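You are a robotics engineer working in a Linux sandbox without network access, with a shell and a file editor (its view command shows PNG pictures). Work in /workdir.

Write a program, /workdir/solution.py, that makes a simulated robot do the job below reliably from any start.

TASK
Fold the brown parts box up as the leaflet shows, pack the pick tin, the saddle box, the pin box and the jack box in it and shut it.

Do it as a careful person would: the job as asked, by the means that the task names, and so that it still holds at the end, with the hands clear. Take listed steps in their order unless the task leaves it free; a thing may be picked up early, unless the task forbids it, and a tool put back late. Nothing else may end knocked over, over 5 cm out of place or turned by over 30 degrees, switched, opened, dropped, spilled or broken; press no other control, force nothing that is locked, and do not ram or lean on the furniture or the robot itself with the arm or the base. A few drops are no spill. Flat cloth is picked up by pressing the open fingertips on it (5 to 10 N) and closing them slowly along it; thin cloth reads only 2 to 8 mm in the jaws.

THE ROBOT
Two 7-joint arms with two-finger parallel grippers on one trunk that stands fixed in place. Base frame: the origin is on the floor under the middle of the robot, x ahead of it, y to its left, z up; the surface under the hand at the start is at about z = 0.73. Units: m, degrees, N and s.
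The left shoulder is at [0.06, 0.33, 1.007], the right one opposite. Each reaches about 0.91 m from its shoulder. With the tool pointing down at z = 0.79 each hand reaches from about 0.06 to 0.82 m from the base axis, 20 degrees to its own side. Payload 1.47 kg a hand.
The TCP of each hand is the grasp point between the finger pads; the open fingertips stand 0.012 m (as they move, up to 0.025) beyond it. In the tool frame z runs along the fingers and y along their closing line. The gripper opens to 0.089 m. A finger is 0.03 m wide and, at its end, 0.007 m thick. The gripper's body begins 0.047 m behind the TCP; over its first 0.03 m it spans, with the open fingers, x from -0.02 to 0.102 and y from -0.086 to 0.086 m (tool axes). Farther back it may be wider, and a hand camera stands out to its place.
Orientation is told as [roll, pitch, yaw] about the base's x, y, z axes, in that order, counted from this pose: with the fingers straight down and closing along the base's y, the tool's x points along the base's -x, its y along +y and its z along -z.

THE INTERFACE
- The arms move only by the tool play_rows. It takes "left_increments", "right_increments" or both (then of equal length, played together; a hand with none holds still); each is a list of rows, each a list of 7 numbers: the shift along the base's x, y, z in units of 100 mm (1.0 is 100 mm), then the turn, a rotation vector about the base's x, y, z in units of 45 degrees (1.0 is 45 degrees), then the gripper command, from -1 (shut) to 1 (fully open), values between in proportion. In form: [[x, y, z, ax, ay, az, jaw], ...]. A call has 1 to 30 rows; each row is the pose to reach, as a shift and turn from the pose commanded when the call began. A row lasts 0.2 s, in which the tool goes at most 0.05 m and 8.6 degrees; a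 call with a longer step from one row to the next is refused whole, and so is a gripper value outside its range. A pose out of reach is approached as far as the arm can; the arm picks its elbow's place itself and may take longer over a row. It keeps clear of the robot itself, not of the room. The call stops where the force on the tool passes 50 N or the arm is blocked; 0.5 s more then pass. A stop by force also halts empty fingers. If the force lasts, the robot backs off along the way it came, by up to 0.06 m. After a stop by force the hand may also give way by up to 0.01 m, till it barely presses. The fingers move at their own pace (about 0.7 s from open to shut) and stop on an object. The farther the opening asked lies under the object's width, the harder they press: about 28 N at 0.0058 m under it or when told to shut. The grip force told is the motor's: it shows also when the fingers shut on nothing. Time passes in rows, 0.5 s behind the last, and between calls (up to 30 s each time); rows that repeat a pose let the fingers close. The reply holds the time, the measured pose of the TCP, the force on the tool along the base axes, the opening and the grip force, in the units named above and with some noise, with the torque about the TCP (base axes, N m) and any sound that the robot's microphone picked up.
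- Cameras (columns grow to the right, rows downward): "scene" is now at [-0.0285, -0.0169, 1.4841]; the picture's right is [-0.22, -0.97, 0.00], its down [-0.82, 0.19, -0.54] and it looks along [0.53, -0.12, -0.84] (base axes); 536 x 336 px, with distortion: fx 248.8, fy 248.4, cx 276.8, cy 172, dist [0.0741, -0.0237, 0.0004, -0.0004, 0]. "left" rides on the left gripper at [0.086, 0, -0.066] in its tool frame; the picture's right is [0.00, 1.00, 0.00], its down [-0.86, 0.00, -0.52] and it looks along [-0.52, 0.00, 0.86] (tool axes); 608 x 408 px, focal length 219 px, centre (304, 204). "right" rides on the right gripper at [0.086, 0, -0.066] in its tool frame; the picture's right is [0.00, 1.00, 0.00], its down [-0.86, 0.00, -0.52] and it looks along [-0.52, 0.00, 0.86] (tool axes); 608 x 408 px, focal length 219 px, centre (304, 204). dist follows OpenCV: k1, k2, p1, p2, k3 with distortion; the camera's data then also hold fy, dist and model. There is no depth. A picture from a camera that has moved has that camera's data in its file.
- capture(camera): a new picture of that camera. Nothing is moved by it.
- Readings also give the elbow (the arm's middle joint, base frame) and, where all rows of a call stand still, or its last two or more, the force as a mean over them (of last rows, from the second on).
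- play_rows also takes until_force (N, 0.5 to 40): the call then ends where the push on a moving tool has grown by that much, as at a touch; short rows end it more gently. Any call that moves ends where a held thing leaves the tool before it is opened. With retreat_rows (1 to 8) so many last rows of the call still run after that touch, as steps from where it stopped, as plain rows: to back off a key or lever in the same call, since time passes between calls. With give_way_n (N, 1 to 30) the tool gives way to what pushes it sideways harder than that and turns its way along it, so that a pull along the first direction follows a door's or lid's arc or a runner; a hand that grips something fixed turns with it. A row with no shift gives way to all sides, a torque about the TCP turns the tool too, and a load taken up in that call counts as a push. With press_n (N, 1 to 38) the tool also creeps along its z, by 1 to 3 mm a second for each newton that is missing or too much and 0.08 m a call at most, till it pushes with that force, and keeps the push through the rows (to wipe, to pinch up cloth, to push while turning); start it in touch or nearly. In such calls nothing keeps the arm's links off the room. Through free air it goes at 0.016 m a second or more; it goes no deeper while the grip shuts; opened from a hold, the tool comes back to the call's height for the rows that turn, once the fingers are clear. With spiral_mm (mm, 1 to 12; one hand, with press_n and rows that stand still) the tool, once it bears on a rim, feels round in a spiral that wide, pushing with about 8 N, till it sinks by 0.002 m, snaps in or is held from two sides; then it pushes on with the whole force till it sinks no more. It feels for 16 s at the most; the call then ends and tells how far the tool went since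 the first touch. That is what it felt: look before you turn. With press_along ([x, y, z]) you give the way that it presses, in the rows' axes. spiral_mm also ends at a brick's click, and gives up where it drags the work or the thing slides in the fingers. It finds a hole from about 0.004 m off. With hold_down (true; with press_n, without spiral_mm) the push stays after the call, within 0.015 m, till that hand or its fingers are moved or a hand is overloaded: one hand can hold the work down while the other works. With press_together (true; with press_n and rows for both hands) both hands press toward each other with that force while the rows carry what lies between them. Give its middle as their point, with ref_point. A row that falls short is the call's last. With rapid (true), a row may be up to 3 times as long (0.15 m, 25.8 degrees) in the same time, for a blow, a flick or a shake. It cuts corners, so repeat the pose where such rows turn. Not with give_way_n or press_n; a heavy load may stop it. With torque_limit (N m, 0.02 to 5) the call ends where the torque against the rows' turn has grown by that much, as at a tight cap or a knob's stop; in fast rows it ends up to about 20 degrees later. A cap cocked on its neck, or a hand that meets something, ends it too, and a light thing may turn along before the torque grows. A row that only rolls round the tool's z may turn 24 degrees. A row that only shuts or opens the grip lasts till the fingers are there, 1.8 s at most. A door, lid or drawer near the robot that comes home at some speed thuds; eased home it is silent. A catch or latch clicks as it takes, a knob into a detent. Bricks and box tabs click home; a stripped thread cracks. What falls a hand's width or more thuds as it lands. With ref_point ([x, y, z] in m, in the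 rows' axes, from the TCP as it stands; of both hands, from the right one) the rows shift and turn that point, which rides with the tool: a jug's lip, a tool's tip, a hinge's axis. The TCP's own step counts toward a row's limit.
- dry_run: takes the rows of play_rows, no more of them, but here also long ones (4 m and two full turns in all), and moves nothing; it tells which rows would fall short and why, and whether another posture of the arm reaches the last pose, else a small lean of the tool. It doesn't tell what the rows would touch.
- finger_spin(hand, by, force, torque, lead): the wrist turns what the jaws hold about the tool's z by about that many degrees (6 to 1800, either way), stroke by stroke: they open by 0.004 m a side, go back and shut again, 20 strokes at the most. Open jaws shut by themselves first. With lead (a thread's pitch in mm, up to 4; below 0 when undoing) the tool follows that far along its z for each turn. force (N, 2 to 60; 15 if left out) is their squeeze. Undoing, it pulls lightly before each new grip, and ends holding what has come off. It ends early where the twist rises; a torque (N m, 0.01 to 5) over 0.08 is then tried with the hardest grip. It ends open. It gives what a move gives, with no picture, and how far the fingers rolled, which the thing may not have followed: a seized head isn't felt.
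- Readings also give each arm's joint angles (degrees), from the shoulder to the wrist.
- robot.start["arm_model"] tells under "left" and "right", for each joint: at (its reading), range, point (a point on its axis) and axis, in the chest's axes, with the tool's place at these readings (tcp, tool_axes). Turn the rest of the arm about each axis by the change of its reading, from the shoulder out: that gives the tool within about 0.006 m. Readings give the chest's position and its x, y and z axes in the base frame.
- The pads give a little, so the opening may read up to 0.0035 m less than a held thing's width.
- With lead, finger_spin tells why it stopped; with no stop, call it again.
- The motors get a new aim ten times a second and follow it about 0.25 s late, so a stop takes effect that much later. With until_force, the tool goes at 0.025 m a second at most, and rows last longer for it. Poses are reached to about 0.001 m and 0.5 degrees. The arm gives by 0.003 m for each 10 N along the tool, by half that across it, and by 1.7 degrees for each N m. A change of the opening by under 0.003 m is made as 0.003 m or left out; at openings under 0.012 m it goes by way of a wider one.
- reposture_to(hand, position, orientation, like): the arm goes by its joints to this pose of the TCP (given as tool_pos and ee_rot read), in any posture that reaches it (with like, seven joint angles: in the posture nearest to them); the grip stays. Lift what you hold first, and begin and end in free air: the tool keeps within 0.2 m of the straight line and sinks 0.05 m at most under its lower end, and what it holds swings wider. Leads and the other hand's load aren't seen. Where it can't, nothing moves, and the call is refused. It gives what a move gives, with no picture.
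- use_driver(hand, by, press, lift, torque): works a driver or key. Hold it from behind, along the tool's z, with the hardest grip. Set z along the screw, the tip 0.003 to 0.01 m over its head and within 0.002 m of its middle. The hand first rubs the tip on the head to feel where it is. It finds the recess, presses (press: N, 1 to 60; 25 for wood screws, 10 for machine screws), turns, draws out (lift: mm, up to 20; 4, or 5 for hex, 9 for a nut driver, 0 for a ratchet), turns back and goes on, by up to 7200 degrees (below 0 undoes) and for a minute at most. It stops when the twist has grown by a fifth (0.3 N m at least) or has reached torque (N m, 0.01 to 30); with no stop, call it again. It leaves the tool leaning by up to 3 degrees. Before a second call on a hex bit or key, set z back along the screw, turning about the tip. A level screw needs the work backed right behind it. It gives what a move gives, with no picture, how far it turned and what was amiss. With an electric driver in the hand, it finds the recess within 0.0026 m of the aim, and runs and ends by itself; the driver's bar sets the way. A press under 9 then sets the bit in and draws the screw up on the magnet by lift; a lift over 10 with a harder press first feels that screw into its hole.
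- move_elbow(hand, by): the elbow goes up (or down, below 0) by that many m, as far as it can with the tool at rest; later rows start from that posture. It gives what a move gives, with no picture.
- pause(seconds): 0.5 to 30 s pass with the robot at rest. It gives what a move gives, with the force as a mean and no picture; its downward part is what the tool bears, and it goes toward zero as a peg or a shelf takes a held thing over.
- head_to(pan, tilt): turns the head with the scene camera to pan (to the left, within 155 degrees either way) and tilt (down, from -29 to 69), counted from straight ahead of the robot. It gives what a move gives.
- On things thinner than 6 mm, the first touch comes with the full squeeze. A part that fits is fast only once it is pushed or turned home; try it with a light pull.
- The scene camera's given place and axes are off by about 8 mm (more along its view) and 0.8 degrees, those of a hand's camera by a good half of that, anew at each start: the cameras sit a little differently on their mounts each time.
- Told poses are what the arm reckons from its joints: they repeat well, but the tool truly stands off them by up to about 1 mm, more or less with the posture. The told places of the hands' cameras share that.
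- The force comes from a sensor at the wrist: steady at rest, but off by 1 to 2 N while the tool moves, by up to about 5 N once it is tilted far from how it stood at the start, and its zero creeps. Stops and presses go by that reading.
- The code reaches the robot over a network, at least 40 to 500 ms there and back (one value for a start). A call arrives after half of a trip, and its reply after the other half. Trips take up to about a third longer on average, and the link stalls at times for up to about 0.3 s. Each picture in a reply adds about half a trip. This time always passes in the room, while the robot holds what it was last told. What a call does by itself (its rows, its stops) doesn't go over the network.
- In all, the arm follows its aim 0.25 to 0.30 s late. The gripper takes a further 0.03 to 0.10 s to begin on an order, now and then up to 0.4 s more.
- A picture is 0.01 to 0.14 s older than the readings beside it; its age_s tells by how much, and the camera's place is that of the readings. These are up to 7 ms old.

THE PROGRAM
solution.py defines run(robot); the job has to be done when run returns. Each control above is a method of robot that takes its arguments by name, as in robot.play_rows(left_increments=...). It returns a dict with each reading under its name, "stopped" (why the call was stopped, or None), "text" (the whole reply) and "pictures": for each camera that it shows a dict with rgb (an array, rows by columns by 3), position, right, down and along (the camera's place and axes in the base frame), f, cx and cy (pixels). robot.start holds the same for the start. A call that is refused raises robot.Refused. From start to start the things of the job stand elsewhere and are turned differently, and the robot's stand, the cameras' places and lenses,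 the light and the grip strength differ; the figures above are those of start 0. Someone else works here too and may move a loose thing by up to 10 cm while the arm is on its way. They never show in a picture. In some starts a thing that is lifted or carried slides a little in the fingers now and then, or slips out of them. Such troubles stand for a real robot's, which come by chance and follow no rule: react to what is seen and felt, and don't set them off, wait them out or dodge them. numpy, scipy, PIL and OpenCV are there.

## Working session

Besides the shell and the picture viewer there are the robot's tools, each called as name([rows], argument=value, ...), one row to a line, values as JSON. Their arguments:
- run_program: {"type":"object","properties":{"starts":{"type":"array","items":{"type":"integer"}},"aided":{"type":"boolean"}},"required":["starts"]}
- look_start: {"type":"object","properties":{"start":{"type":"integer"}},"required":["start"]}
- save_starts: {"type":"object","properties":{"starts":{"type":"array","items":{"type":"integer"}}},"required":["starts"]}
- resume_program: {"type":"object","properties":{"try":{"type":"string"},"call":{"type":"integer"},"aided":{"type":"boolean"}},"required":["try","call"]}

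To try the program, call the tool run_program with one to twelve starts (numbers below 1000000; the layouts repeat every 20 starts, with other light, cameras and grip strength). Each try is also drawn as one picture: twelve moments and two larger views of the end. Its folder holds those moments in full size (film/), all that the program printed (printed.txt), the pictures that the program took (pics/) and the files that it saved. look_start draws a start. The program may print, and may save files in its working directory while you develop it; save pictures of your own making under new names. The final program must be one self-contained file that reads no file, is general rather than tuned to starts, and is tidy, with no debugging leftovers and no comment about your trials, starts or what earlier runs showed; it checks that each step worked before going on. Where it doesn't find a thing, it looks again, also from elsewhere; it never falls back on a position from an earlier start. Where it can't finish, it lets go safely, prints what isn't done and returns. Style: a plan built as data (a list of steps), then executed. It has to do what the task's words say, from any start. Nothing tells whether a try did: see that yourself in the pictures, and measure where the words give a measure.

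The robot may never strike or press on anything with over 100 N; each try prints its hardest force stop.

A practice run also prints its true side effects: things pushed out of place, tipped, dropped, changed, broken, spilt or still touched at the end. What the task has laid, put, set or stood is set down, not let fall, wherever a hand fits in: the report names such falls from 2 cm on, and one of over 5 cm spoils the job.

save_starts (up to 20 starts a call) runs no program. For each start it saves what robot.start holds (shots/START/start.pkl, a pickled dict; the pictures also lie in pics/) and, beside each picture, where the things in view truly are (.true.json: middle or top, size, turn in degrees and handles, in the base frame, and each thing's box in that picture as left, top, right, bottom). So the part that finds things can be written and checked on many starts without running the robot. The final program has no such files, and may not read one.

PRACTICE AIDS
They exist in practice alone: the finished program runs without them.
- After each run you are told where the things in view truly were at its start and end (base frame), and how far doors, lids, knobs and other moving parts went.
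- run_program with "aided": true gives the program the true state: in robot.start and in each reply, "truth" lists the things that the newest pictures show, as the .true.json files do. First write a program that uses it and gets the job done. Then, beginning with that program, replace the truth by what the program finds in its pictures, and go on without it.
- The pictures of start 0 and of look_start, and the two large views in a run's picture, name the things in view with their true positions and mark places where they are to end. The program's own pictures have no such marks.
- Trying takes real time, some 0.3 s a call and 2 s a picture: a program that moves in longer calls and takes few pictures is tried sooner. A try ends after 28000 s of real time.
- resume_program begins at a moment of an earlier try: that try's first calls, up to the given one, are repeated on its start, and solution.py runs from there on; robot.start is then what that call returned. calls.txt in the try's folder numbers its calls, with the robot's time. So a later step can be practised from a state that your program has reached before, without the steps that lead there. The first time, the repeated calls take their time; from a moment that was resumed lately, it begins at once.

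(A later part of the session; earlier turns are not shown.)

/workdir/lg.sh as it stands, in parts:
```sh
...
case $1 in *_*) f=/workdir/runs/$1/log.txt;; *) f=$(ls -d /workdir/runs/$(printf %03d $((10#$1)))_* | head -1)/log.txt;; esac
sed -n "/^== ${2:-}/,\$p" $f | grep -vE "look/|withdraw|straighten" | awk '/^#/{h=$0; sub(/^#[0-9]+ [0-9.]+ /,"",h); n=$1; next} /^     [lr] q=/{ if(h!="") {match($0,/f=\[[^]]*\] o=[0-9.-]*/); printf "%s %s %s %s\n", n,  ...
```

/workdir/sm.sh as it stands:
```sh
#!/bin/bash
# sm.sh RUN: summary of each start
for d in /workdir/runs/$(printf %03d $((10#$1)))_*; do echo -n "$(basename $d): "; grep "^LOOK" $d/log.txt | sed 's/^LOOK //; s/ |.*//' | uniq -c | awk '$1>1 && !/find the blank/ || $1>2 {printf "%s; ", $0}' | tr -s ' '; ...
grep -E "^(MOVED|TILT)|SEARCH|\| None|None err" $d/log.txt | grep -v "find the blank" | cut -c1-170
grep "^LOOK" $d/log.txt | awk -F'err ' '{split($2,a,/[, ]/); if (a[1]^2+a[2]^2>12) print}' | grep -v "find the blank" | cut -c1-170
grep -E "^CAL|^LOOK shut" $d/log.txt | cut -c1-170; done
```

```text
truly, at the start (base frame, m): brown parts box middle [0.492, 0.29, 0.732], turned -89.0 degrees; pick tin middle [0.658, -0.037, 0.738], turned 98.0 degrees; brown parts box inside top [0.494, 0.29, 0.733], turned -89.0 degrees; saddle box middle [0.574, 0.081, 0.738], turned 134.0 degrees; pin box middle [0.552, -0.012, 0.738], turned -99.0 degrees; jack box middle [0.529, -0.111, 0.739], turned -142.0 degrees; brown parts box wall top middle [0.371, 0.287, 0.732], turned to 0.0 degrees (shut 90.0, open 0.0); brown parts box front wall middle [0.398, 0.288, 0.732], turned to -0.0 degrees (shut 90.0, open 0.0); brown parts box inner wall middle [0.343, 0.287, 0.732], turned to 0.0 degrees (shut 90.0, open 0.0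); brown parts box right side middle [0.494, 0.179, 0.732], turned to -0.0 degrees (shut 90.0, open 0.0); brown parts box right front ear middle [0.399, 0.177, 0.732], turned to -0.0 degrees (shut 90.0, open 0.0); brown parts box left front ear middle [0.395, 0.399, 0.732], turned to -0.0 degrees (shut 90.0, open 0.0); brown parts box right back ear middle [0.588, 0.181, 0.732], turned to -0.0 degrees (shut 90.0, open 0.0); brown parts box left side middle [0.49, 0.401, 0.732], turned to -0.0 degrees (shut 90.0, open 0.0); brown parts box back wall middle [0.586, 0.291, 0.732], turned to -0.1 degrees (shut 90.0, open 0.0); thumb nut middle [0.608, -0.422, 0.896], turned -90.0 degrees
truly, at the end (base frame, m): thumb nut middle [0.608, -0.422, 0.896], turned -90.0 degrees; brown parts box wall top middle [0.449, -0.097, 0.781], turned to 83.7 degrees (shut 90.0, open 0.0); valve middle [0.636, -0.498, 0.833], turned -90.0 degrees; valve cage middle [0.636, -0.51, 0.855], turned -90.0 degrees; brown parts box front wall middle [0.449, -0.1, 0.756], turned to 89.4 degrees (shut 90.0, open 0.0); brown parts box inner wall middle [0.449, -0.093, 0.757], turned to 95.4 degrees (shut 90.0, open 0.0); brown parts box lid flap middle [0.449, -0.089, 0.759], turned to 87.3 degrees (shut 90.0, open 0.0); brown parts box lid middle [0.45, -0.024, 0.78], turned to 92.4 degrees (shut 90.0, open 0.0); brown parts box right lid wing middle [0.533, -0.028, 0.762], turned to 87.8 degrees (shut 90.0, open 0.0); brown parts box right side middle [0.537, -0.032, 0.756], turned to 89.3 degrees (shut 90.0, open 0.0); burnt valve middle [0.636, -0.556, 0.833], turned -90.0 degrees; thumb nut middle [0.608, -0.598, 0.896], turned -90.0 degrees; valve amp middle [0.662, -0.51, 0.814], turned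 -90.0 degrees; thumb nut middle [0.664, -0.598, 0.896], turned -90.0 degrees; brown parts box left lid wing middle [0.367, -0.026, 0.762], turned to 87.8 degrees (shut 90.0, open 0.0); brown parts box left side middle [0.363, -0.03, 0.756], turned to 89.3 degrees (shut 90.0, open 0.0)
truly, parts that move: brown parts box wall top turns from 90 (shut) to 0 (open) degrees: 0 at the start, 0 to 94.9 on the way, 83.7 at the end; brown parts box front wall turns from 90 (shut) to 0 (open) degrees: -0 at the start, -0 to 90.6 on the way, 89.4 at the end; brown parts box inner wall turns from 90 (shut) to 0 (open) degrees: 0 at the start, -2.8 to 108.2 on the way, 95.4 at the end; brown parts box right side turns from 90 (shut) to 0 (open) degrees: -0 at the start, -0 to 148.8 on the way, 89.3 at the end; brown parts box right front ear turns from 90 (shut) to 0 (open) degrees: -0 at the start, -29.2 to 136.9 on the way, 89.6 at the end; brown parts box left front ear turns from 90 (shut) to 0 (open) degrees: -0 at the start, -27.9 to 138.5 on the way, 89.6 at the end; brown parts box right back ear turns from 90 (shut) to 0 (open) degrees: -0 at the start, -29.7 to 148 on the way, 89.4 at the end; brown parts box left side turns from 90 (shut) to 0 (open) degrees: -0 at the start, -0 to 148.5 on the way, 89.3 at the end
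The box is folded, packed and shut.
sim 998 calls 480

start 38: the program ran to its end; ended at 1016 s after 537 calls; force stops 1, the hardest at 50 N; side effects: none; picture: runs/086_start38/film.png
truly, at the start (base frame, m): brown parts box middle [0.395, 0.051, 0.732], turned -44.0 degrees; pick tin middle [0.495, -0.27, 0.738], turned 45.0 degrees; brown parts box inside top [0.396, 0.052, 0.733], turned -44.0 degrees; saddle box middle [0.519, -0.178, 0.738], turned 66.0 degrees; pin box middle [0.423, -0.166, 0.738], turned -123.0 degrees; jack box middle [0.625, -0.244, 0.739], turned 25.0 degrees; brown parts box front wall middle [0.329, -0.016, 0.732], turned to -0.0 degrees (shut 90.0, open 0.0); brown parts box right side middle [0.475, -0.026, 0.732], turned to -0.0 degrees (shut 90.0, open 0.0); brown parts box wall top middle [0.31, -0.036, 0.732], turned to 0.0 degrees (shut 90.0, open 0.0); brown parts box back wall middle [0.46, 0.119, 0.732], turned to -0.1 degrees (shut 90.0, open 0.0); brown parts box left side middle [0.315, 0.128, 0.732], turned to -0.0 degrees (shut 90.0, open 0.0); brown parts box right front ear middle [0.408, -0.094, 0.732], turned to -0.0 degrees (shut 90.0, open 0.0); brown parts box inner wall middle [0.291, -0.056, 0.732], turned to 0.0 degrees (shut 90.0, open 0.0); brown parts box left front ear middle [0.249, 0.06, 0.732], turned to -0.0 degrees (shut 90.0, open 0.0); brown parts box right back ear middle [0.539, 0.041, 0.732], turned to -0.0 degrees (shut 90.0, open 0.0); brown parts box left back ear middle [0.379, 0.195, 0.732], turned to -0.0 degrees (shut 90.0, open 0.0)
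truly, at the end (base frame, m): folded teal t-shirt middle [0.583, 0.483, 0.761], turned -89.0 degrees; folded teal t-shirt middle [0.586, 0.487, 0.74], turned -91.0 degrees; brown parts box wall top middle [0.446, -0.097, 0.781], turned to 85.6 degrees (shut 90.0, open 0.0); brown parts box front wall middle [0.446, -0.1, 0.756], turned to 89.4 degrees (shut 90.0, open 0.0); brown parts box inner wall middle [0.446, -0.093, 0.757], turned to 93.6 degrees (shut 90.0, open 0.0); brown parts box lid flap middle [0.446, -0.088, 0.759], turned to 86.3 degrees (shut 90.0, open 0.0); slide stand middle [0.343, 0.5, 0.759], turned -90.0 degrees; brown parts box lid middle [0.447, -0.024, 0.78], turned to 93.4 degrees (shut 90.0, open 0.0); brown parts box right lid wing middle [0.529, -0.027, 0.761], turned to 89.4 degrees (shut 90.0, open 0.0); brown parts box right side middle [0.534, -0.031, 0.756], turned to 89.4 degrees (shut 90.0, open 0.0); guitar slide middle [0.516, 0.645, 0.76], turned -90.0 degrees; brass slide middle [0.459, 0.645, 0.76], turned -90.0 degrees; thumb nut middle [0.558, -0.622, 0.896], turned -90.0 degrees; guitar slide middle [0.402, 0.645, 0.76], turned -90.0 degrees; brown parts box left side middle [0.36, -0.03, 0.756], turned to 89.4 degrees (shut 90.0, open 0.0); thumb nut middle [0.614, -0.622, 0.896], turned -90.0 degrees
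truly, parts that move: brown parts box front wall turns from 90 (shut) to 0 (open) degrees: -0 at the start, -0 to 90.6 on the way, 89.4 at the end; brown parts box right side turns from 90 (shut) to 0 (open) degrees: -0 at the start, -0 to 148.9 on the way, 89.4 at the end; brown parts box wall top turns from 90 (shut) to 0 (open) degrees: 0 at the start, 0 to 96.2 on the way, 85.6 at the end; brown parts box back wall turns from 90 (shut) to 0 (open) degrees: -0.1 at the start, -0.2 to 90.9 on the way, 87.5 at the end; brown parts box left side turns from 90 (shut) to 0 (open) degrees: -0 at the start, -0 to 151 on the way, 89.4 at the end; brown parts box right front ear turns from 90 (shut) to 0 (open) degrees: -0 at the start, -29.3 to 136.1 on the way, 89.6 at the end; brown parts box inner wall turns from 90 (shut) to 0 (open) degrees: 0 at the start, -2.6 to 108.1 on the way, 93.6 at the end; brown parts box left front ear turns from 90 (shut) to 0 (open) degrees: -0 at the start, -38 to 142.4 on the way, 89.6 at the end
set the pick tin aside: the pick tin is not in the fingers
set the pick tin aside: the pick tin is no longer where it was
raise the second side: stopped in row 13 (right hand): the force on the tool passed its limit at 50 N (the readings are from after the stop); the commanded pose is now the measured one
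The box is folded, packed and shut.
sim 1015 calls 537
```

```bash
cd /workdir; cp -r src src_086; ./sm.sh 86 | cut -c1-200; for s in 22 34; do grep -B2 -A3 "limit at" runs/086_start$s/log.txt | grep -v "^--" | cut -c1-150; done
```

```text
086_start22:  4 raise the first side; 2 raise the second side; 
CAL s0.89  | err -0.8,-1.2,-0.4 
LOOK shut the lid | (446,-33,-1) LS=87 LBE=80 FW=92 BW=86 LID=91 FL=88 s0.94 | err -2.3,-0.1,-0.5 
086_start24:  2 set the pin box aside; 3 pack the saddle box; 
CAL s0.90  | err 0.7,-0.4,-0.4 
LOOK shut the lid | (486,-36,-1) LS=89 RBE=80 FW=95 BW=85 LID=93 FL=88 s0.94 | err -1.8,0.2,-0.4 FW=90+6
086_start26:  2 set the saddle box aside; 2 fold the right lid wing; 
CAL s0.97  | err -0.3,-1.2,-0.6 
LOOK shut the lid | (449,-35,-1) RBE=81 BW=86 LID=92 FL=88 s0.91 | err -2.3,-1.3,-0.5 FW=90+5
086_start28:  2 raise the second side; 3 fold the right lid wing; 
LOOK fold the lid's flap | (448,-61,-1) FL=43 s0.94 | err -3.9,0.3,-1.2 
LOOK turn the wings to the hands | (516,-11,77) LFE=85 s0.89 | err -2.7,-2.3,-0.9 
LOOK fold the left lid wing | (516,-12,77) FW=88 WT=66 LW=90 s0.91 | err -3.3,-2.6,-1.2 
LOOK fold the right lid wing | (516,-12,77) FL=40 s0.90 | err -3.1,-2.7,-1.2 
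LOOK fold the right lid wing | (516,-12,77) LFE=88 s0.89 | err -3.0,-2.5,-1.2 
CAL s0.90  | err -0.5,0.5,-0.8 
LOOK shut the lid | (445,-33,-2) BW=86 LID=91 FL=88 s0.92 | err -2.5,-0.0,-1.1 
086_start29:  2 set the pin box aside; 2 raise the second side; 
CAL s0.84  | err 2.2,-1.3,-0.6 
LOOK shut the lid | (449,-34,-1) LS=85 RBE=82 BW=88 LID=90 FL=88 s0.96 | err -1.6,-1.3,-0.8 LS=90-5
086_start30:  4 raise the first side; 2 fold the right lid wing; 
CAL s0.97  | err -0.7,0.0,-0.2 
LOOK shut the lid | (489,-37,-0) LFE=83 FW=92 BW=86 LID=91 FL=88 s0.95 | err -2.0,-0.5,0.1 WT=84-22
086_start34:  3 raise the first side; 
CAL s0.96  | err -0.9,-0.2,-0.2 
LOOK shut the lid | (448,-36,-0) LS=87 RBE=82 BW=87 LID=91 FL=88 s0.90 | err -2.1,-0.7,0.1 
086_start35:  3 shut the lid; 
CAL s0.92  | err -0.3,-0.2,-0.0 
LOOK shut the lid | (442,-35,-1) FW=95 BW=87 LID=92 s0.89 | err -1.0,0.4,0.3 FW=90+6 FL=86-43
LOOK shut the lid | (443,-37,-1) LBE=83 s0.90
LOOK shut the lid | (442,-41,-1) LBE=80 RBE=80 FL=88 s0.93
086_start36:  2 set the pin box aside; 2 set the pick tin aside; 5 pack the saddle box; 
CAL s0.92  | err -0.9,1.1,0.5 
LOOK shut the lid | (450,-34,1) FW=94 BW=86 LID=92 FL=88 s0.92 | err -0.7,0.4,0.6 WT=81-23
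086_start37: 
CAL s0.97  | err 0.0,1.7,0.2 
LOOK shut the lid | (450,-30,-0) LS=88 BW=87 LID=91 FL=88 s0.93 | err -0.0,1.1,0.2 
086_start38:  3 set the pick tin aside; 2 raise the second side; 2 fold the right lid wing; 
PART pick tin 1 None err None true [ 431. -197.]
CAL s0.79  | err -1.1,2.6,-1.0 
LOOK shut the lid | (445,-29,-1) RBE=81 BW=86 LID=92 FL=88 s0.93 | err -1.8,1.6,-0.8 
086_start45:  2 fold the right lid wing; 
CAL s0.84  | err -0.0,-1.3,-0.9 
LOOK shut the lid | (447,-29,-2) RBE=81 FW=93 BW=87 LID=91 FL=88 s0.91 | err -1.7,0.5,-0.6 
#107 200.9 raise_side/lift/pry   
     l q=[9, 7, 13, 156, -14, 10, -72] p=[400.0, 173.4, 756.5] f=[-3.5, 2.8, 8.3] o=51.2 
#108 204.9 raise_side/lift/pry ['press_n', 'press_along'] stopped in row 17 (right hand): the force on the tool passed its limit at 50 N (the readings
     l q=[29, 6, -13, 157, -49, -2, -42] p=[412.8, 168.6, 770.9] f=[0.7, 0.2, 0.6] o=50.1 
     r q=[35, 52, 7, 76, 14, 55, 74] p=[526.0, 131.3, 760.8] f=[0.3, -0.6, 1.0] o=0.0 {'stops so far': '1, the hardest at 50 N'}
#109 206.6 let_go   
#128 235.3 raise_side/lift/pry   
     l q=[7, 8, 15, 153, -15, 10, -71] p=[410.9, 171.5, 756.7] f=[-3.4, 1.1, 7.3] o=50.7 {'stops so far': '1, the hardest at 50 N'}
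#129 240.5 raise_side/lift/pry ['press_n', 'press_along'] stopped in row 23 (right hand): the force on the tool passed its limit at 50 N (the readings
     l q=[85, 19, -73, 156, -62, -21, -26] p=[429.6, 165.7, 788.7] f=[1.2, 0.5, 1.0] o=50.1 
     r q=[34, 54, 6, 72, 15, 56, 73] p=[541.0, 130.2, 760.7] f=[-0.8, -0.5, 3.0] o=0.0 {'stops so far': '2, the hardest at 50 N'}
     T RS=10 [542, 134, 731, 162.0, 0]
#173 316.9 raise_side/lift/pry   
     r q=[16, 23, 10, 127, 10, 26, 17] p=[495.6, -103.5, 757.2] f=[-1.1, -1.8, 3.5] o=50.4 {'stops so far': '2, the hardest at 50 N'}
#174 319.7 raise_side/lift/pry ['press_n', 'press_along'] stopped in row 11 (left hand): the force on the tool passed its limit at 50 N (the readings 
     l q=[-114, -33, 144, 119, 60, 38, 76] p=[498.8, 27.6, 760.2] f=[-1.2, 1.4, 3.6] o=0.0 
     r q=[18, 24, 9, 126, 8, 28, 20] p=[496.5, -92.0, 757.0] f=[0.4, 0.3, -0.1] o=49.6 {'stops so far': '3, the hardest at 50 N'}
#175 321.3 let_go   
#94 185.1 raise_side/lift/pry   
     r q=[28, 58, 14, 66, -4, 57, 1] p=[592.4, 95.5, 757.0] f=[0.5, -1.4, 2.9] o=49.9 
#95 188.3 raise_side/lift/pry ['press_n', 'press_along'] stopped in row 13 (left hand): the force on the tool passed its limit at 50 N (the readings a
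     l q=[3, 20, 9, 132, 34, 24, 82] p=[518.5, 203.6, 760.6] f=[-0.7, 0.1, 0.7] o=0.0 
     r q=[27, 58, 16, 66, -2, 57, 1] p=[586.2, 103.7, 761.7] f=[0.2, -0.2, 0.3] o=55.9 {'stops so far': '1, the hardest at 50 N'}
#96 190.4 let_go   
#114 215.9 raise_side/lift/pry   
     r q=[28, 58, 14, 65, -4, 57, 2] p=[588.6, 101.7, 757.3] f=[1.0, -0.9, 2.1] o=49.9 {'stops so far': '1, the hardest at 50 N'}
#115 218.7 raise_side/lift/pry ['press_n', 'press_along'] stopped in row 11 (left hand): the force on the tool passed its limit at 50 N (the readings 
     l q=[7, 20, 5, 133, 37, 24, 78] p=[516.7, 208.5, 760.7] f=[-0.4, -0.6, 1.0] o=0.0 
     r q=[29, 58, 14, 65, -4, 57, 3] p=[581.9, 110.4, 757.1] f=[-0.6, 0.4, 1.4] o=49.7 {'stops so far': '2, the hardest at 50 N'}
#116 220.4 let_go   
```

```bash
cd /workdir && grep -h "left the tool" runs/08[0-6]*/log.txt | grep "^#" | sed -E 's/^#[0-9]+ [0-9.]+ //; s/ stopped in.*//' | sort | uniq -c | sort -rn; echo; sed -n '/^== fold the right lid wing/,/^== set the tray/p' runs/086_start28/log.txt | cut -c1-170 | head -60
```

```text
      5 set_aside/go 
      3 pack/go 
      2 let_go 
      1 shut_lid 
      1 roll_inner_wall 
      1 pack 

== fold the right lid wing (after call 356)
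#357 746.2 hold_lid/hold/approach/go   
     r q=[9, 11, 46, 149, 81, 2, 75] p=[324.1, -19.4, 773.5] f=[0.2, -0.2, 0.5] o=0.0 {'stops so far': '1, the hardest at 50 N'}
#359 748.7 fold_wing/hold_lid/hold  stopped in row 7 (right hand): the force on the tool passed its limit at 57 N (the readings are from after the stop); the commanded po
     l q=[0, -4, -2, 122, 22, 65, -12] p=[505.6, 272.6, 972.7] f=[-0.5, -0.8, -0.4] o=0.0 
     r q=[10, 17, 46, 144, 99, -3, 56] p=[324.0, -19.0, 761.0] f=[-0.8, -1.9, 5.5] o=0.0 {'stops so far': '2, the hardest at 57 N'}
#360 750.4 let_go   
     r q=[6, -4, 47, 156, 74, 12, 86] p=[318.7, -40.6, 807.9] f=[0.3, -0.3, 0.6] o=0.0 {'stops so far': '2, the hardest at 57 N'}
#361 751.9 look/withdraw   
     r q=[2, -19, 47, 156, 64, 27, 98] p=[318.6, -40.6, 857.0] f=[0.3, -0.2, 0.2] o=0.0 {'stops so far': '2, the hardest at 57 N'}
#362 756.2 look/withdraw/go   
     l q=[0, -4, -2, 122, 22, 65, -12] p=[504.7, 273.3, 972.5] f=[-0.6, -0.9, -0.6] o=0.0 
     r q=[-5, -4, 5, 122, 22, 64, -11] p=[505.4, -260.0, 973.8] f=[0.0, -0.4, 0.2] o=0.0 {'stops so far': '2, the hardest at 57 N'}
LOOK fold the right lid wing | (516,-12,77) FL=40 s0.90 | err -3.1,-2.7,-1.2 
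#366 764.7 hold_lid/hold/approach/go   
     r q=[3, 12, 52, 149, 77, 1, 78] p=[324.3, -17.6, 773.9] f=[0.6, -0.6, 0.4] o=0.0 {'stops so far': '2, the hardest at 57 N'}
#368 767.1 fold_wing/hold_lid/hold  stopped in row 6 (right hand): the force on the tool passed its limit at 55 N (the readings are from after the stop); the commanded po
     l q=[0, -4, -2, 122, 22, 65, -12] p=[504.7, 273.1, 972.6] f=[-0.3, -0.8, -0.7] o=0.0 
     r q=[4, 19, 52, 143, 101, -6, 53] p=[324.1, -18.2, 761.0] f=[-1.1, -1.9, 6.0] o=0.0 {'stops so far': '3, the hardest at 57 N'}
#369 768.9 let_go   
     r q=[-4, -4, 57, 155, 74, 13, 85] p=[319.1, -39.0, 807.6] f=[0.0, 0.0, 0.2] o=0.0 {'stops so far': '3, the hardest at 57 N'}
#370 770.2 look/withdraw   
     r q=[-3, -22, 53, 156, 66, 29, 96] p=[318.6, -39.1, 857.6] f=[0.2, -0.1, 0.5] o=0.0 {'stops so far': '3, the hardest at 57 N'}
#371 774.7 look/withdraw/go   
     l q=[0, -4, -2, 122, 22, 65, -12] p=[504.8, 273.1, 972.5] f=[0.0, -0.9, -0.3] o=0.0 
     r q=[-10, -4, 9, 122, 23, 64, -11] p=[506.0, -259.7, 972.9] f=[0.2, -0.5, 0.5] o=0.0 {'stops so far': '3, the hardest at 57 N'}
LOOK fold the right lid wing | (516,-12,77) LFE=88 s0.89 | err -3.0,-2.5,-1.2 
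#375 783.0 hold_lid/hold/approach/go   
     r q=[-6, 15, 61, 150, 73, -3, 81] p=[324.6, -18.0, 773.9] f=[0.4, -0.6, 0.6] o=0.0 {'stops so far': '3, the hardest at 57 N'}
#377 785.4 fold_wing/hold_lid/hold   
     r q=[-11, 27, 67, 149, 75, -14, 74] p=[324.2, -17.6, 760.3] f=[-4.9, -9.1, 39.2] o=0.0 {'stops so far': '3, the hardest at 57 N'}
#378 786.5 fold_wing/hold_lid/hold   
     r q=[-14, 30, 70, 150, 72, -17, 75] p=[324.0, -17.8, 760.4] f=[-0.1, -0.2, 31.6] o=0.0 {'stops so far': '3, the hardest at 57 N'}
#379 787.9 fold_wing/hold_lid/hold ['press_n', 'press_along', 'hold_down']  
     l q=[0, -4, -2, 122, 22, 65, -12] p=[504.6, 273.2, 972.6] f=[-0.2, -0.8, -0.3] o=0.0 
     r q=[-14, 30, 70, 150, 72, -16, 75] p=[324.0, -17.8, 760.5] f=[0.5, 1.7, 25.0] o=0.0 {'stops so far': '3, the hardest at 57 N'}
#380 790.8 square_up/lift/pry/go   
     l q=[14, 0, 17, 156, 22, 23, -2] p=[349.7, 139.4, 776.1] f=[-0.2, -0.8, 0.1] o=49.7 {'stops so far': '3, the hardest at 57 N'}
#381 792.3 fold_wing/square_up/lift/pry   
     l q=[15, 4, 17, 156, 23, 19, -2] p=[349.7, 139.8, 756.8] f=[-2.0, 1.2, 6.5] o=49.9 {'stops so far': '3, the hardest at 57 N'}
#382 793.2 fold_wing/square_up/lift/pry   
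     l q=[15, 4, 17, 156, 22, 19, -2] p=[349.5, 137.8, 757.2] f=[-1.7, 1.7, 4.4] o=49.9 {'stops so far': '3, the hardest at 57 N'}
#383 798.4 fold_wing/square_up/lift/pry ['press_n', 'press_along']  
     l q=[6, 0, 15, 154, 62, 40, -45] p=[347.1, 128.2, 796.0] f=[-1.7, 10.0, 6.6] o=50.7 
     r q=[-14, 29, 70, 150, 72, -16, 75] p=[324.0, -18.8, 760.5] f=[0.4, -0.4, 26.2] o=0.0 {'stops so far': '3, the hardest at 57 N'}
     T RW=50 [500, -6, 778, 78.0, 43]
#384 800.1 fold_wing/square_up/lift/pry   
     l q=[1, 2, 10, 152, 60, 46, -54] p=[354.8, 159.9, 790.3] f=[-0.2, -0.9, -0.7] o=40.0 {'stops so far': '3, the hardest at 57 N'}
     T RW=22 [500, -6, 779, 78.0, 43]
#385 801.6 fold_wing/square_up/lift/slip_under   
     l q=[2, 8, 10, 151, 63, 42, -58] p=[355.8, 163.9, 763.5] f=[-0.1, -0.9, -0.5] o=29.6 {'stops so far': '3, the hardest at 57 N'}
#386 803.3 fold_wing/square_up/lift/slip_under   
     l q=[3, 8, 12, 152, 66, 40, -57] p=[351.7, 147.0, 763.0] f=[0.3, -1.0, -0.8] o=29.6 {'stops so far': '3, the hardest at 57 N'}
#387 805.1 fold_wing/square_up/lift   
     l q=[9, 2, 17, 154, 58, 32, -39] p=[347.0, 126.5, 777.7] f=[2.0, 1.9, -1.8] o=23.9 {'stops so far': '3, the hardest at 57 N'}
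     T RW=58 [500, -6, 779, 78.0, 43]
#388 806.8 fold_wing/square_up   
     l q=[18, 2, 21, 151, -2, 27, 28] p=[341.3, 102.0, 779.1] f=[0.6, 2.7, 1.0] o=23.9 {'stops so far': '3, the hardest at 57 N'}
     T RW=88 [500, -6, 779, 78.0, 43]
#389 809.5 fold_wing/square_up   
```

```bash
cd /workdir && sed -n '/^== pack the saddle/,/^== pack the pin/p' runs/086_start36/log.txt | grep -E -A1 "PART|pick_up|MOVED|left the" | grep -v -E "^--|pick_up/go" | cut -c1-150 | head -60; grep -B4 -A2 "changed by as much" runs/086_start36/log.txt | head -8 | cut -c1-150
```

```text
     r q=[-14, -16, 12, 163, 6, 33, 84] p=[354.1, -343.3, 810.0] f=[-0.1, -0.6, 0.5] o=78.0 
PART saddle box 1 [ 351.  -342.3    1. ] err [0.  1.7 1. ] true [ 351. -344.]
#400 880.2 pack/pick_up   
     r q=[-14, -9, 13, 165, 5, 23, 83] p=[351.5, -341.4, 774.3] f=[-0.3, -0.6, 0.4] o=70.7 
#401 882.2 pack/pick_up ['until_force'] stopped in row 5 (right hand): the force on the tool changed by as much as was asked; the commanded pose now l
     r q=[-15, -5, 13, 165, 4, 19, 84] p=[355.3, -341.4, 761.9] f=[-0.9, -0.6, 2.5] o=71.3 
     r q=[-11, -16, 9, 164, 5, 33, 83] p=[353.4, -344.4, 810.0] f=[0.0, -0.7, 0.4] o=78.3 
PART saddle box 1 [ 351.  -342.7    1. ] err [0.  1.3 1. ] true [ 351. -344.]
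#409 898.8 pack/pick_up   
     r q=[-11, -9, 10, 165, 4, 24, 84] p=[350.6, -342.4, 774.3] f=[-0.4, -0.7, 0.8] o=73.7 
#410 900.8 pack/pick_up ['until_force'] stopped in row 5 (right hand): the force on the tool changed by as much as was asked; the commanded pose now l
     r q=[-12, -5, 10, 166, 3, 18, 84] p=[356.2, -342.2, 761.2] f=[-1.8, -0.4, 1.8] o=71.3 
     r q=[-9, -16, 7, 164, 4, 33, 84] p=[353.7, -343.9, 809.7] f=[-0.4, -0.4, 0.7] o=78.0 
PART saddle box 1 [ 351.3 -342.7    2. ] err [0.3 1.3 1. ] true [ 351. -344.]
#418 917.3 pack/pick_up   
     r q=[-9, -8, 7, 165, 3, 24, 84] p=[351.1, -342.9, 774.0] f=[0.1, -0.5, 0.8] o=73.7 
#419 919.3 pack/pick_up ['until_force'] stopped in row 5 (right hand): the force on the tool changed by as much as was asked; the commanded pose now l
     r q=[-9, -5, 8, 165, 2, 19, 85] p=[355.7, -342.7, 761.6] f=[-1.2, -0.3, 2.5] o=71.6 
     r q=[-8, -17, 5, 164, 3, 33, 85] p=[353.5, -344.1, 810.8] f=[0.1, -0.3, 1.1] o=77.5 
PART saddle box 1 [ 351.  -342.4    2. ] err [0.  1.6 0. ] true [ 351. -344.]
#427 935.8 pack/pick_up   
     r q=[-8, -9, 6, 165, 2, 24, 84] p=[350.5, -342.3, 774.4] f=[-0.7, -0.6, 0.5] o=71.6 
#428 937.7 pack/pick_up ['until_force']  
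     r q=[-8, -4, 6, 165, 1, 18, 85] p=[352.7, -342.2, 755.4] f=[0.1, 0.4, 6.0] o=73.2 
#429 939.2 pack/pick_up   
     r q=[-8, -4, 6, 165, 1, 19, 85] p=[352.4, -342.5, 758.8] f=[-1.5, -0.1, 11.5] o=58.1 
#430 941.6 pack/go  stopped in row 8 (right hand): the held thing left the tool; the commanded pose is now the measured one 
     r q=[3, 4, 19, 149, -2, 28, 113] p=[401.3, -187.4, 778.9] f=[-0.5, -0.5, 0.6] o=49.7 
     r q=[-1, -11, 14, 158, 4, 33, 96] p=[376.9, -265.7, 810.7] f=[0.1, -0.1, 0.9] o=78.0 
PART saddle box 1 [ 375.3 -263.4    2. ] err [0.3 1.6 1. ] true [ 375. -265.]
#438 957.9 pack/pick_up   
     r q=[-2, -3, 14, 159, 2, 24, 99] p=[375.0, -263.1, 774.1] f=[-0.1, -0.7, 0.7] o=72.1 
#439 959.8 pack/pick_up ['until_force']  
     r q=[-2, 2, 14, 159, -2, 19, 101] p=[375.6, -264.0, 752.8] f=[0.2, -0.3, 0.7] o=72.1 
#440 961.2 pack/pick_up   
     r q=[-2, 1, 14, 160, -1, 20, 101] p=[374.9, -262.7, 756.9] f=[0.2, -0.5, 0.1] o=58.3 
     r q=[-4, 0, 26, 145, 0, 35, -25] p=[419.7, -187.2, 816.6] f=[-0.3, -0.3, -0.2] o=58.3 
PART pick tin 1 [ 420.  -188.4   49. ] err [ 0.  -0.4  2. ] true [ 420. -188.]
#63 145.3 set_aside/pick_up   
     r q=[-4, 7, 25, 146, -6, 28, -23] p=[420.3, -187.9, 779.4] f=[-0.1, -0.2, -0.5] o=52.4 
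#64 147.2 set_aside/pick_up ['until_force'] stopped in row 5 (right hand): the force on the tool changed by as much as was asked; the commanded pose n
     r q=[-3, 9, 24, 146, -9, 26, -20] p=[420.2, -187.9, 767.8] f=[-1.1, -0.1, 1.5] o=52.4 
#65 149.0 let_go   
--
```

```bash
cd /workdir && ls runs/086_start36/pics | grep -E "^(0?6[0-3]|39[6-9]|400)_.*png"; grep -E "^mat|^#39[5-9]|^#6[0-2] " runs/086_start36/log.txt; python3 - <<'EOF'
import pickle
R=pickle.load(open('runs/086_start36/rec.pkl','rb'))
for r in R:
    if r['kind']=='part' and len(r['calls'])==1 and r['calls'][0][0] in (62,399):
        print(r['calls'],{k:(v['centre'],v['yaw'],v['tilt']) for k,v in r['truth'][0].items() if 'box' in k or 'tin' in k})
EOF
```

```text
060_left.png
061_right.png
396_left.png
mat 0.260 0.785
#61 143.3 set_aside/pick_up/go   
#398 877.6 pack/pick_up/go   
[(62, 'right')] {'brown parts box': ([0.48, 0.164, 0.732], 112.0, 0), 'pick tin': ([0.42, -0.188, 0.738], 47.0, 0), 'saddle box': ([0.351, -0.344, 0.738], 0.0, 0), 'pin box': ([0.416, -0.361, 0.738], -1.0, 0), 'jack box': ([0.471, -0.107, 0.739], -159.0, 0)}
[(399, 'right')] {'brown parts box': ([0.45, -0.032, 0.731], 0.0, 0), 'pick tin': ([0.35, -0.434, 0.738], 90.0, 0), 'saddle box': ([0.351, -0.344, 0.738], 0.0, 0), 'pin box': ([0.416, -0.361, 0.738], -1.0, 0), 'jack box': ([0.51, -0.345, 0.739], -90.0, 0)}
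```

```bash
cd /workdir && sed -n 1,250p src/vision.py
```

```text
# ---------------------------------------------------------------- the things

def mirrored(half):
    return half + [(-x, y) for x, y in half[::-1]]


def paired(name, parent, at, outward, outline):
    """A panel on the blank's right and its mirror image on the left."""
    return {f"{side} {name}": Panel(parent.format(side), (sign * at[0], at[1]), 90 + sign * (outward - 90), [(sign * x, y) for x, y in outline])
            for side, sign in (("left", -1), ("right", 1))}


# The flat blank. Each panel hangs on its parent by a crease through a point, and lies outward from it toward a bearing.
Panel = namedtuple("Panel", "parent at outward outline")
PANELS = {
    "tray": Panel(None, (0, 69.1), -90, mirrored([(88, 69.6), (88, -69.6)])),
    **paired("side", "tray", (86.5, 0), 0, [(85.8, 66), (135.6, 66), (135.6, -66), (85.8, -66)]),
    **paired("back ear", "{} side", (0, 65.6), 90, [(89, 64.5), (89, 121.9), (124.3, 121.9), (133.8, 102), (133.8, 64.5)]),
    **paired("front ear", "{} side", (0, -65.6), -90, [(89, -64.5), (89, -125.9), (124.3, -125.9), (133.8, -105.5), (133.8, -64.5)]),
    "front wall": Panel("tray", (0, -69.1), -90, mirrored([(87.8, -69), (87.8, -119)])),
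    "wall top": Panel("front wall", (0, -118.1), -90, mirrored([(85, -118), (85, -126)])),
    "inner wall": Panel("wall top", (0, -125), -90, mirrored([(84, -123.5), (81.3, -172.6), (66, -172.6), (64, -175.5), (32, -175.5), (30, -172.6)])),
    "back wall": Panel("tray", (0, 69.1), 90, mirrored([(86.5, 68.5), (86.5, 118)])),
    "lid": Panel("back wall", (0, 118), 90, mirrored([(83.2, 118), (83.2, 247.5)])),
    **paired("lid wing", "lid", (82, 0), 0, [(82, 124.5), (94, 128.8), (106, 139), (115.5, 153.3), (123.3, 171), (123.3, 223.5), (82, 240)]),
    "lid flap": Panel("lid", (0, 246), 90, mirrored([(77.7, 246), (65.8, 287)])),
}
NAMES = list(PANELS)
SIDES = {-1: "left side", 1: "right side"}
WINGS = {-1: "left lid wing", 1: "right lid wing"}
EARS = {(-1, 1): "left back ear", (1, 1): "right back ear", (-1, -1): "left front ear", (1, -1): "right front ear"}
ROLL = ("front wall", "wall top", "inner wall")
SPINE = ("tray", "back wall", "lid")

# The angles that each crease, or run of creases, may stand at.
CHOICES = {
    **{(name,): [(a,) for a in range(0, 111, 10)] for name in (*SIDES.values(), *WINGS.values(), "lid flap")},
    **{(name,): [(a,) for a in range(-20, 111, 10)] for name in EARS.values()},
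    ROLL: [(a, b, 0) for a in range(0, 61, 10) for b in range(0, 91, 15)] + [(70, 80, 10), (70, 80, 50), (90, 80, 100)],
    SPINE: [(tipped * a, a, b) for a in range(0, 61, 6) for tipped in (0, 1) for b in (0, 10)]
    + [(0, a, b) for a in (45, 60, 75, 90) for b in range(15, 91, 15)],
    (*SPINE, "lid flap"): [(0, 89, 91, 88)],
}


def normalised(vectors):
    return vectors / (np.linalg.norm(vectors, axis=-1, keepdims=True) + 1e-9)


def rim_of(outline, step):
    """Points at about even steps round an outline, and the outward direction at each."""
    corners, points, normals = np.array(outline, float), [], []
    sense = np.sign(cv2.contourArea(corners.astype(np.float32), True))
    for a, b in zip(corners, np.roll(corners, -1, axis=0)):
        length = np.linalg.norm(b - a)
        count = round(length / step)
        points += [a + (b - a) * (k + 0.5) / count for k in range(count)]
        normals += [sense * np.array([b[1] - a[1], a[0] - b[0]]) / length] * count
    return np.array(points), np.array(normals)


class Blank:
    """The blank's panels as masks with one cell a mm, and as points on their faces and rims."""

    CORNER = np.array([-150, -190])

    def __init__(self):
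        self.masks = [cv2.fillPoly(np.zeros((500, 300), np.uint8), [np.int32((panel.outline - self.CORNER - 0.5) * 16)], 1, shift=4) > 0
                      for panel in PANELS.values()]
        rims = [rim_of(panel.outline, 7) for panel in PANELS.values()]
        self.rim_panel = np.concatenate([np.full(len(points), index) for index, (points, _) in enumerate(rims)])
        self.rim, self.outward = (np.pad(np.concatenate(part), ((0, 0), (0, 1))) for part in zip(*rims))
        self.face_panel, rows, columns = np.nonzero(np.array(self.masks)[:, 6::12, 6::12])
        self.face = np.pad(np.c_[columns, rows] * 12 + 6 + self.CORNER, ((0, 0), (0, 1)))

    def covers(self, panel, x, y):
        return self.masks[panel][np.clip(y - self.CORNER[1], 0, 499).astype(int), np.clip(x - self.CORNER[0], 0, 299).astype(int)]


BLANK = Blank()


class Box(Frame):
    """The parts box: the place of its floor, the angle of each crease, and how far the tray is tipped back."""

    def __init__(self, x, y, yaw, angles):
        super().__init__(x, y, yaw)
        self.angles = dict(angles)

    def __getitem__(self, name):
        return self.angles.get(name, 0.0)

    @property
    def tipped(self):
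        return self["tray"] > 20

    def bent(self, angles):
        return Box(*self.origin[:2], self.yaw, {**self.angles, **angles})

    def outline(self):
        """Corner points that span the box, in its own frame."""
        front = -75 if self["front wall"] > 60 else -175
        return np.array([(x * s, y, 0) for s in (-1, 1) for x, y in ((83, front), (125, max(front, -125)), (123, 222), (70, 287))])

    @cached_property
    def frames(self):
        """For each panel, the turn and the shift that take the middle of its card from the flat blank to its place."""
        frames = {None: (self.axes, self.point(0, 0, 1.5))}
        for name, panel in PANELS.items():
            turn = cv2.Rodrigues(np.radians(self[name]) * np.r_[unit(panel.outward - 90), 0])[0]
            (axes, shift), at = frames[panel.parent], np.r_[panel.at, 0] * MM
            frames[name] = axes @ turn, shift + axes @ (at - turn @ at)
        return tuple(np.array(part) for part in zip(*(frames[name] for name in NAMES)))

    def placed(self, panels, points):
        turns, shifts = self.frames
        return np.einsum("nij,nj->ni", turns[panels], points * MM) + shifts[panels]

    def hit(self, eye, rays):
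        """The panel that each ray from the eye meets first, or -1."""
        panels, depths = np.full(len(rays), -1), np.full(len(rays), np.inf)
        for index, (turn, shift) in enumerate(zip(*self.frames)):
            start, (x, y, z) = (eye - shift) @ turn / MM, turn.T @ rays.T
            far = (np.array([[1.3], [-1.3]]) - start[2]) / np.where(z == 0, 1e-9, z)
            met = BLANK.covers(index, start[0] + far * x, start[1] + far * y).any(axis=0) & (far[0] > 0) & (far[0] < depths)
            panels[met], depths[met] = index, far[0, met]
        return panels

    def contour(self, view):
        """The rim points that outline the box in a view: their panels, places in the blank, pixels and outward directions."""
        panels, rim = BLANK.rim_panel, BLANK.rim
        middle, inner, along = (view.project(self.placed(panels, p)) for p in (rim, rim - BLANK.outward, rim + np.cross(BLANK.outward, UP)))
        normals = normalised((along - middle)[:, ::-1] * (1, -1))
        normals *= np.sign(np.sum(normals * (middle - inner), axis=1, keepdims=True))
        face = np.sign(np.sum(normals * (view.project(self.placed(panels, rim + UP)) - middle), axis=1))
        rim = rim + 1.5 * face[:, None] * UP
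        pixels = view.project(self.placed(panels, rim))
        met = self.hit(view.position, view.rays(np.concatenate([pixels + normals * k for k in (-1, 1.5, 4)]))).reshape(3, -1)
        free = (met[0] >= 0) & (met[1] < 0) & (met[2] < 0) & view.shows(pixels, 5)
        return panels[free], rim[free], pixels[free], normals[free]


class Part(Frame):
    def __init__(self, x, y, yaw, size):
        super().__init__(x, y, yaw)
        self.size = size

    def placed(self, points):
        return self.origin + points @ self.axes.T * MM

    def contour(self, view):
        """The points that outline the part in a view, and the outward direction in the picture at each."""
        corners = np.array(list(product((-0.5, 0.5), (-0.5, 0.5), (0, 1)))) * self.size
        pixels = view.project(self.placed(corners))
        hull = cv2.convexHull(pixels.astype(np.float32), returnPoints=False)[:, 0]
        rim, normals = [], []
        for a, b in zip(hull, np.roll(hull, -1)):
            parts = np.linspace(0.17, 0.83, int(np.linalg.norm(corners[b] - corners[a]) // 7))
            rim += [corners[a] + part * (corners[b] - corners[a]) for part in parts]
            normals += [normalised((pixels[b] - pixels[a])[::-1] * (1, -1))] * len(parts)
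        return self.placed(np.array(rim)), np.array(normals)


# ---------------------------------------------------------------- the cameras

class View:
    """One picture, with its camera's place as corrected by the mount: a shift (mm) and a turn in the camera's axes."""

    def __init__(self, camera, picture, mount):
        self.camera, self.mount = camera, mount
        self.told = np.array(picture["position"], float), np.array([picture["right"], picture["down"], picture["along"]], float)
        self.focal = np.array([picture["f"], picture.get("fy") or picture["f"]])
        self.centre = np.array([picture["cx"], picture["cy"]]) - 0.5
        self.dist = picture.get("dist")
        self.rgb = np.asarray(picture["rgb"], np.float32)
        smooth = np.log(cv2.GaussianBlur(self.rgb, (0, 0), 0.8) + 2)
        tint = smooth[..., [0, 2]] - smooth[..., [1]]
        greenish = (tint[..., 0] < -0.12) & (tint[..., 1] < 0.02) & (smooth[..., 1] > 4)
        self.tint = tint - np.median(tint[greenish], axis=0)
        self.light = smooth[..., 1] - np.median(smooth[..., 1][greenish])
        self.mat = (np.linalg.norm(self.tint, axis=2) < 0.11) & (self.light > -1)
        red, blue = self.tint[..., 0], self.tint[..., 1]
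        self.card = (red > 0.25) & (red < 0.75) & (red - blue > 0.36) & (blue < -0.04) & (self.light > -1.5)
        self.plain = (red - blue < 0.26) & (self.light > -1.1)

    def coloured(self, name):
        """The pixels that have this part's colour."""
        red, blue, light = self.tint[..., 0], self.tint[..., 1], self.light
        return {"jack box": (red + 0.45 * blue > 0.48) & (light > -2),
                "saddle box": (blue - 0.3 * red > 0.24) & (red < 0.15) & (light > -1.5),
                "pick tin": (red < -0.12 + 0.35 * np.minimum(light, 0)) & (blue < 0) & (light > -1.5),
                "pin box": (np.hypot(red - 0.27, blue - 0.06) < 0.12) & (light > -0.6)}[name]

    @property
    def position(self):
        return self.told[0] + self.mount[:3] * MM @ self.told[1]

    @property
    def axes(self):
        return cv2.Rodrigues(np.radians(self.mount[3:]))[0] @ self.told[1]

    def distorted(self, points):
        if self.dist is None:
            return points
        (k1, k2, p1, p2, k3), x, y = self.dist, points[..., 0], points[..., 1]
        r2 = np.minimum(x * x + y * y, 2.5)
        scale = 1 + r2 * (k1 + r2 * (k2 + r2 * k3))
        return np.stack([x * scale + 2 * p1 * x * y + p2 * (r2 + 2 * x * x), y * scale + p1 * (r2 + 2 * y * y) + 2 * p2 * x * y], -1)

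    def project(self, points):
        local = (points - self.position) @ self.axes.T
        return self.distorted(local[..., :2] / np.maximum(local[..., 2:], 1e-3)) * self.focal + self.centre

    def rays(self, pixels):
        seen = points = np.clip((pixels - self.centre) / self.focal, -2, 2)
        for _ in range(4):
            points = points + seen - self.distorted(points)
        return np.c_[points, np.ones(len(points))] @ self.axes

    def ground(self, rays):
        """Where these rays meet the table's plane."""
        return self.position + rays * (self.position[2] - TABLE) / np.maximum(-rays[:, 2:], 1e-3)

    def scale(self, point):
        """Pixels to a mm at this point."""
        return self.focal[0] * MM / ((point - self.position) @ self.axes[2])

    def shows(self, pixels, margin=0):
        return np.all((pixels >= margin) & (pixels < np.array(self.rgb.shape[1::-1]) - 1 - margin), axis=-1)

    @staticmethod
    def sample(image, pixels):
        flat = np.clip(pixels, -1e4, 1e4).astype(np.float32)
        return cv2.remap(image.astype(np.float32), flat[..., 0], flat[..., 1], cv2.INTER_LINEAR)

    def edges(self, mask, pixels, normals, reach):
        """How far along each normal, within reach (pixels), the masked thing ends, and whether it clearly does so."""
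        steps, rows = np.arange(-reach - 4, reach + 4.1, 0.5), np.arange(len(pixels))[:, None]
        lines = pixels[:, None] + steps[:, None] * normals[:, None]
        drop = cv2.filter2D(self.sample(mask, lines), -1, np.array([[1] * 6 + [0] + [-1] * 6]) / 6)[:, 8:-8]
        best = np.argmax(drop - 0.03 * np.abs(steps[8:-8]), axis=1)[:, None]
        sideways = normals[:, None, ::-1] * (1, -1)
        colours = np.mean([self.sample(self.rgb, lines[rows, best + np.arange(17)] + k * sideways) for k in (-1, 0, 1)], axis=0)
        inside, outside = colours[:, :3].mean(axis=1) + 1, colours[:, -3:].mean(axis=1) + 1
        hue = normalised(normalised(outside) - normalised(inside))
        rises = np.diff(np.einsum("nkc,nc->nk", colours, hue), axis=1).clip(0)
        offsets = steps[8 + best[:, 0]] + rises ** 2 @ np.arange(-3.75, 4, 0.5) / (np.sum(rises ** 2, axis=1) + 1e-9)
        return offsets, (drop[rows, best][:, 0] > 0.6) & (np.sum((outside - inside) * hue, axis=1) > 8)
```

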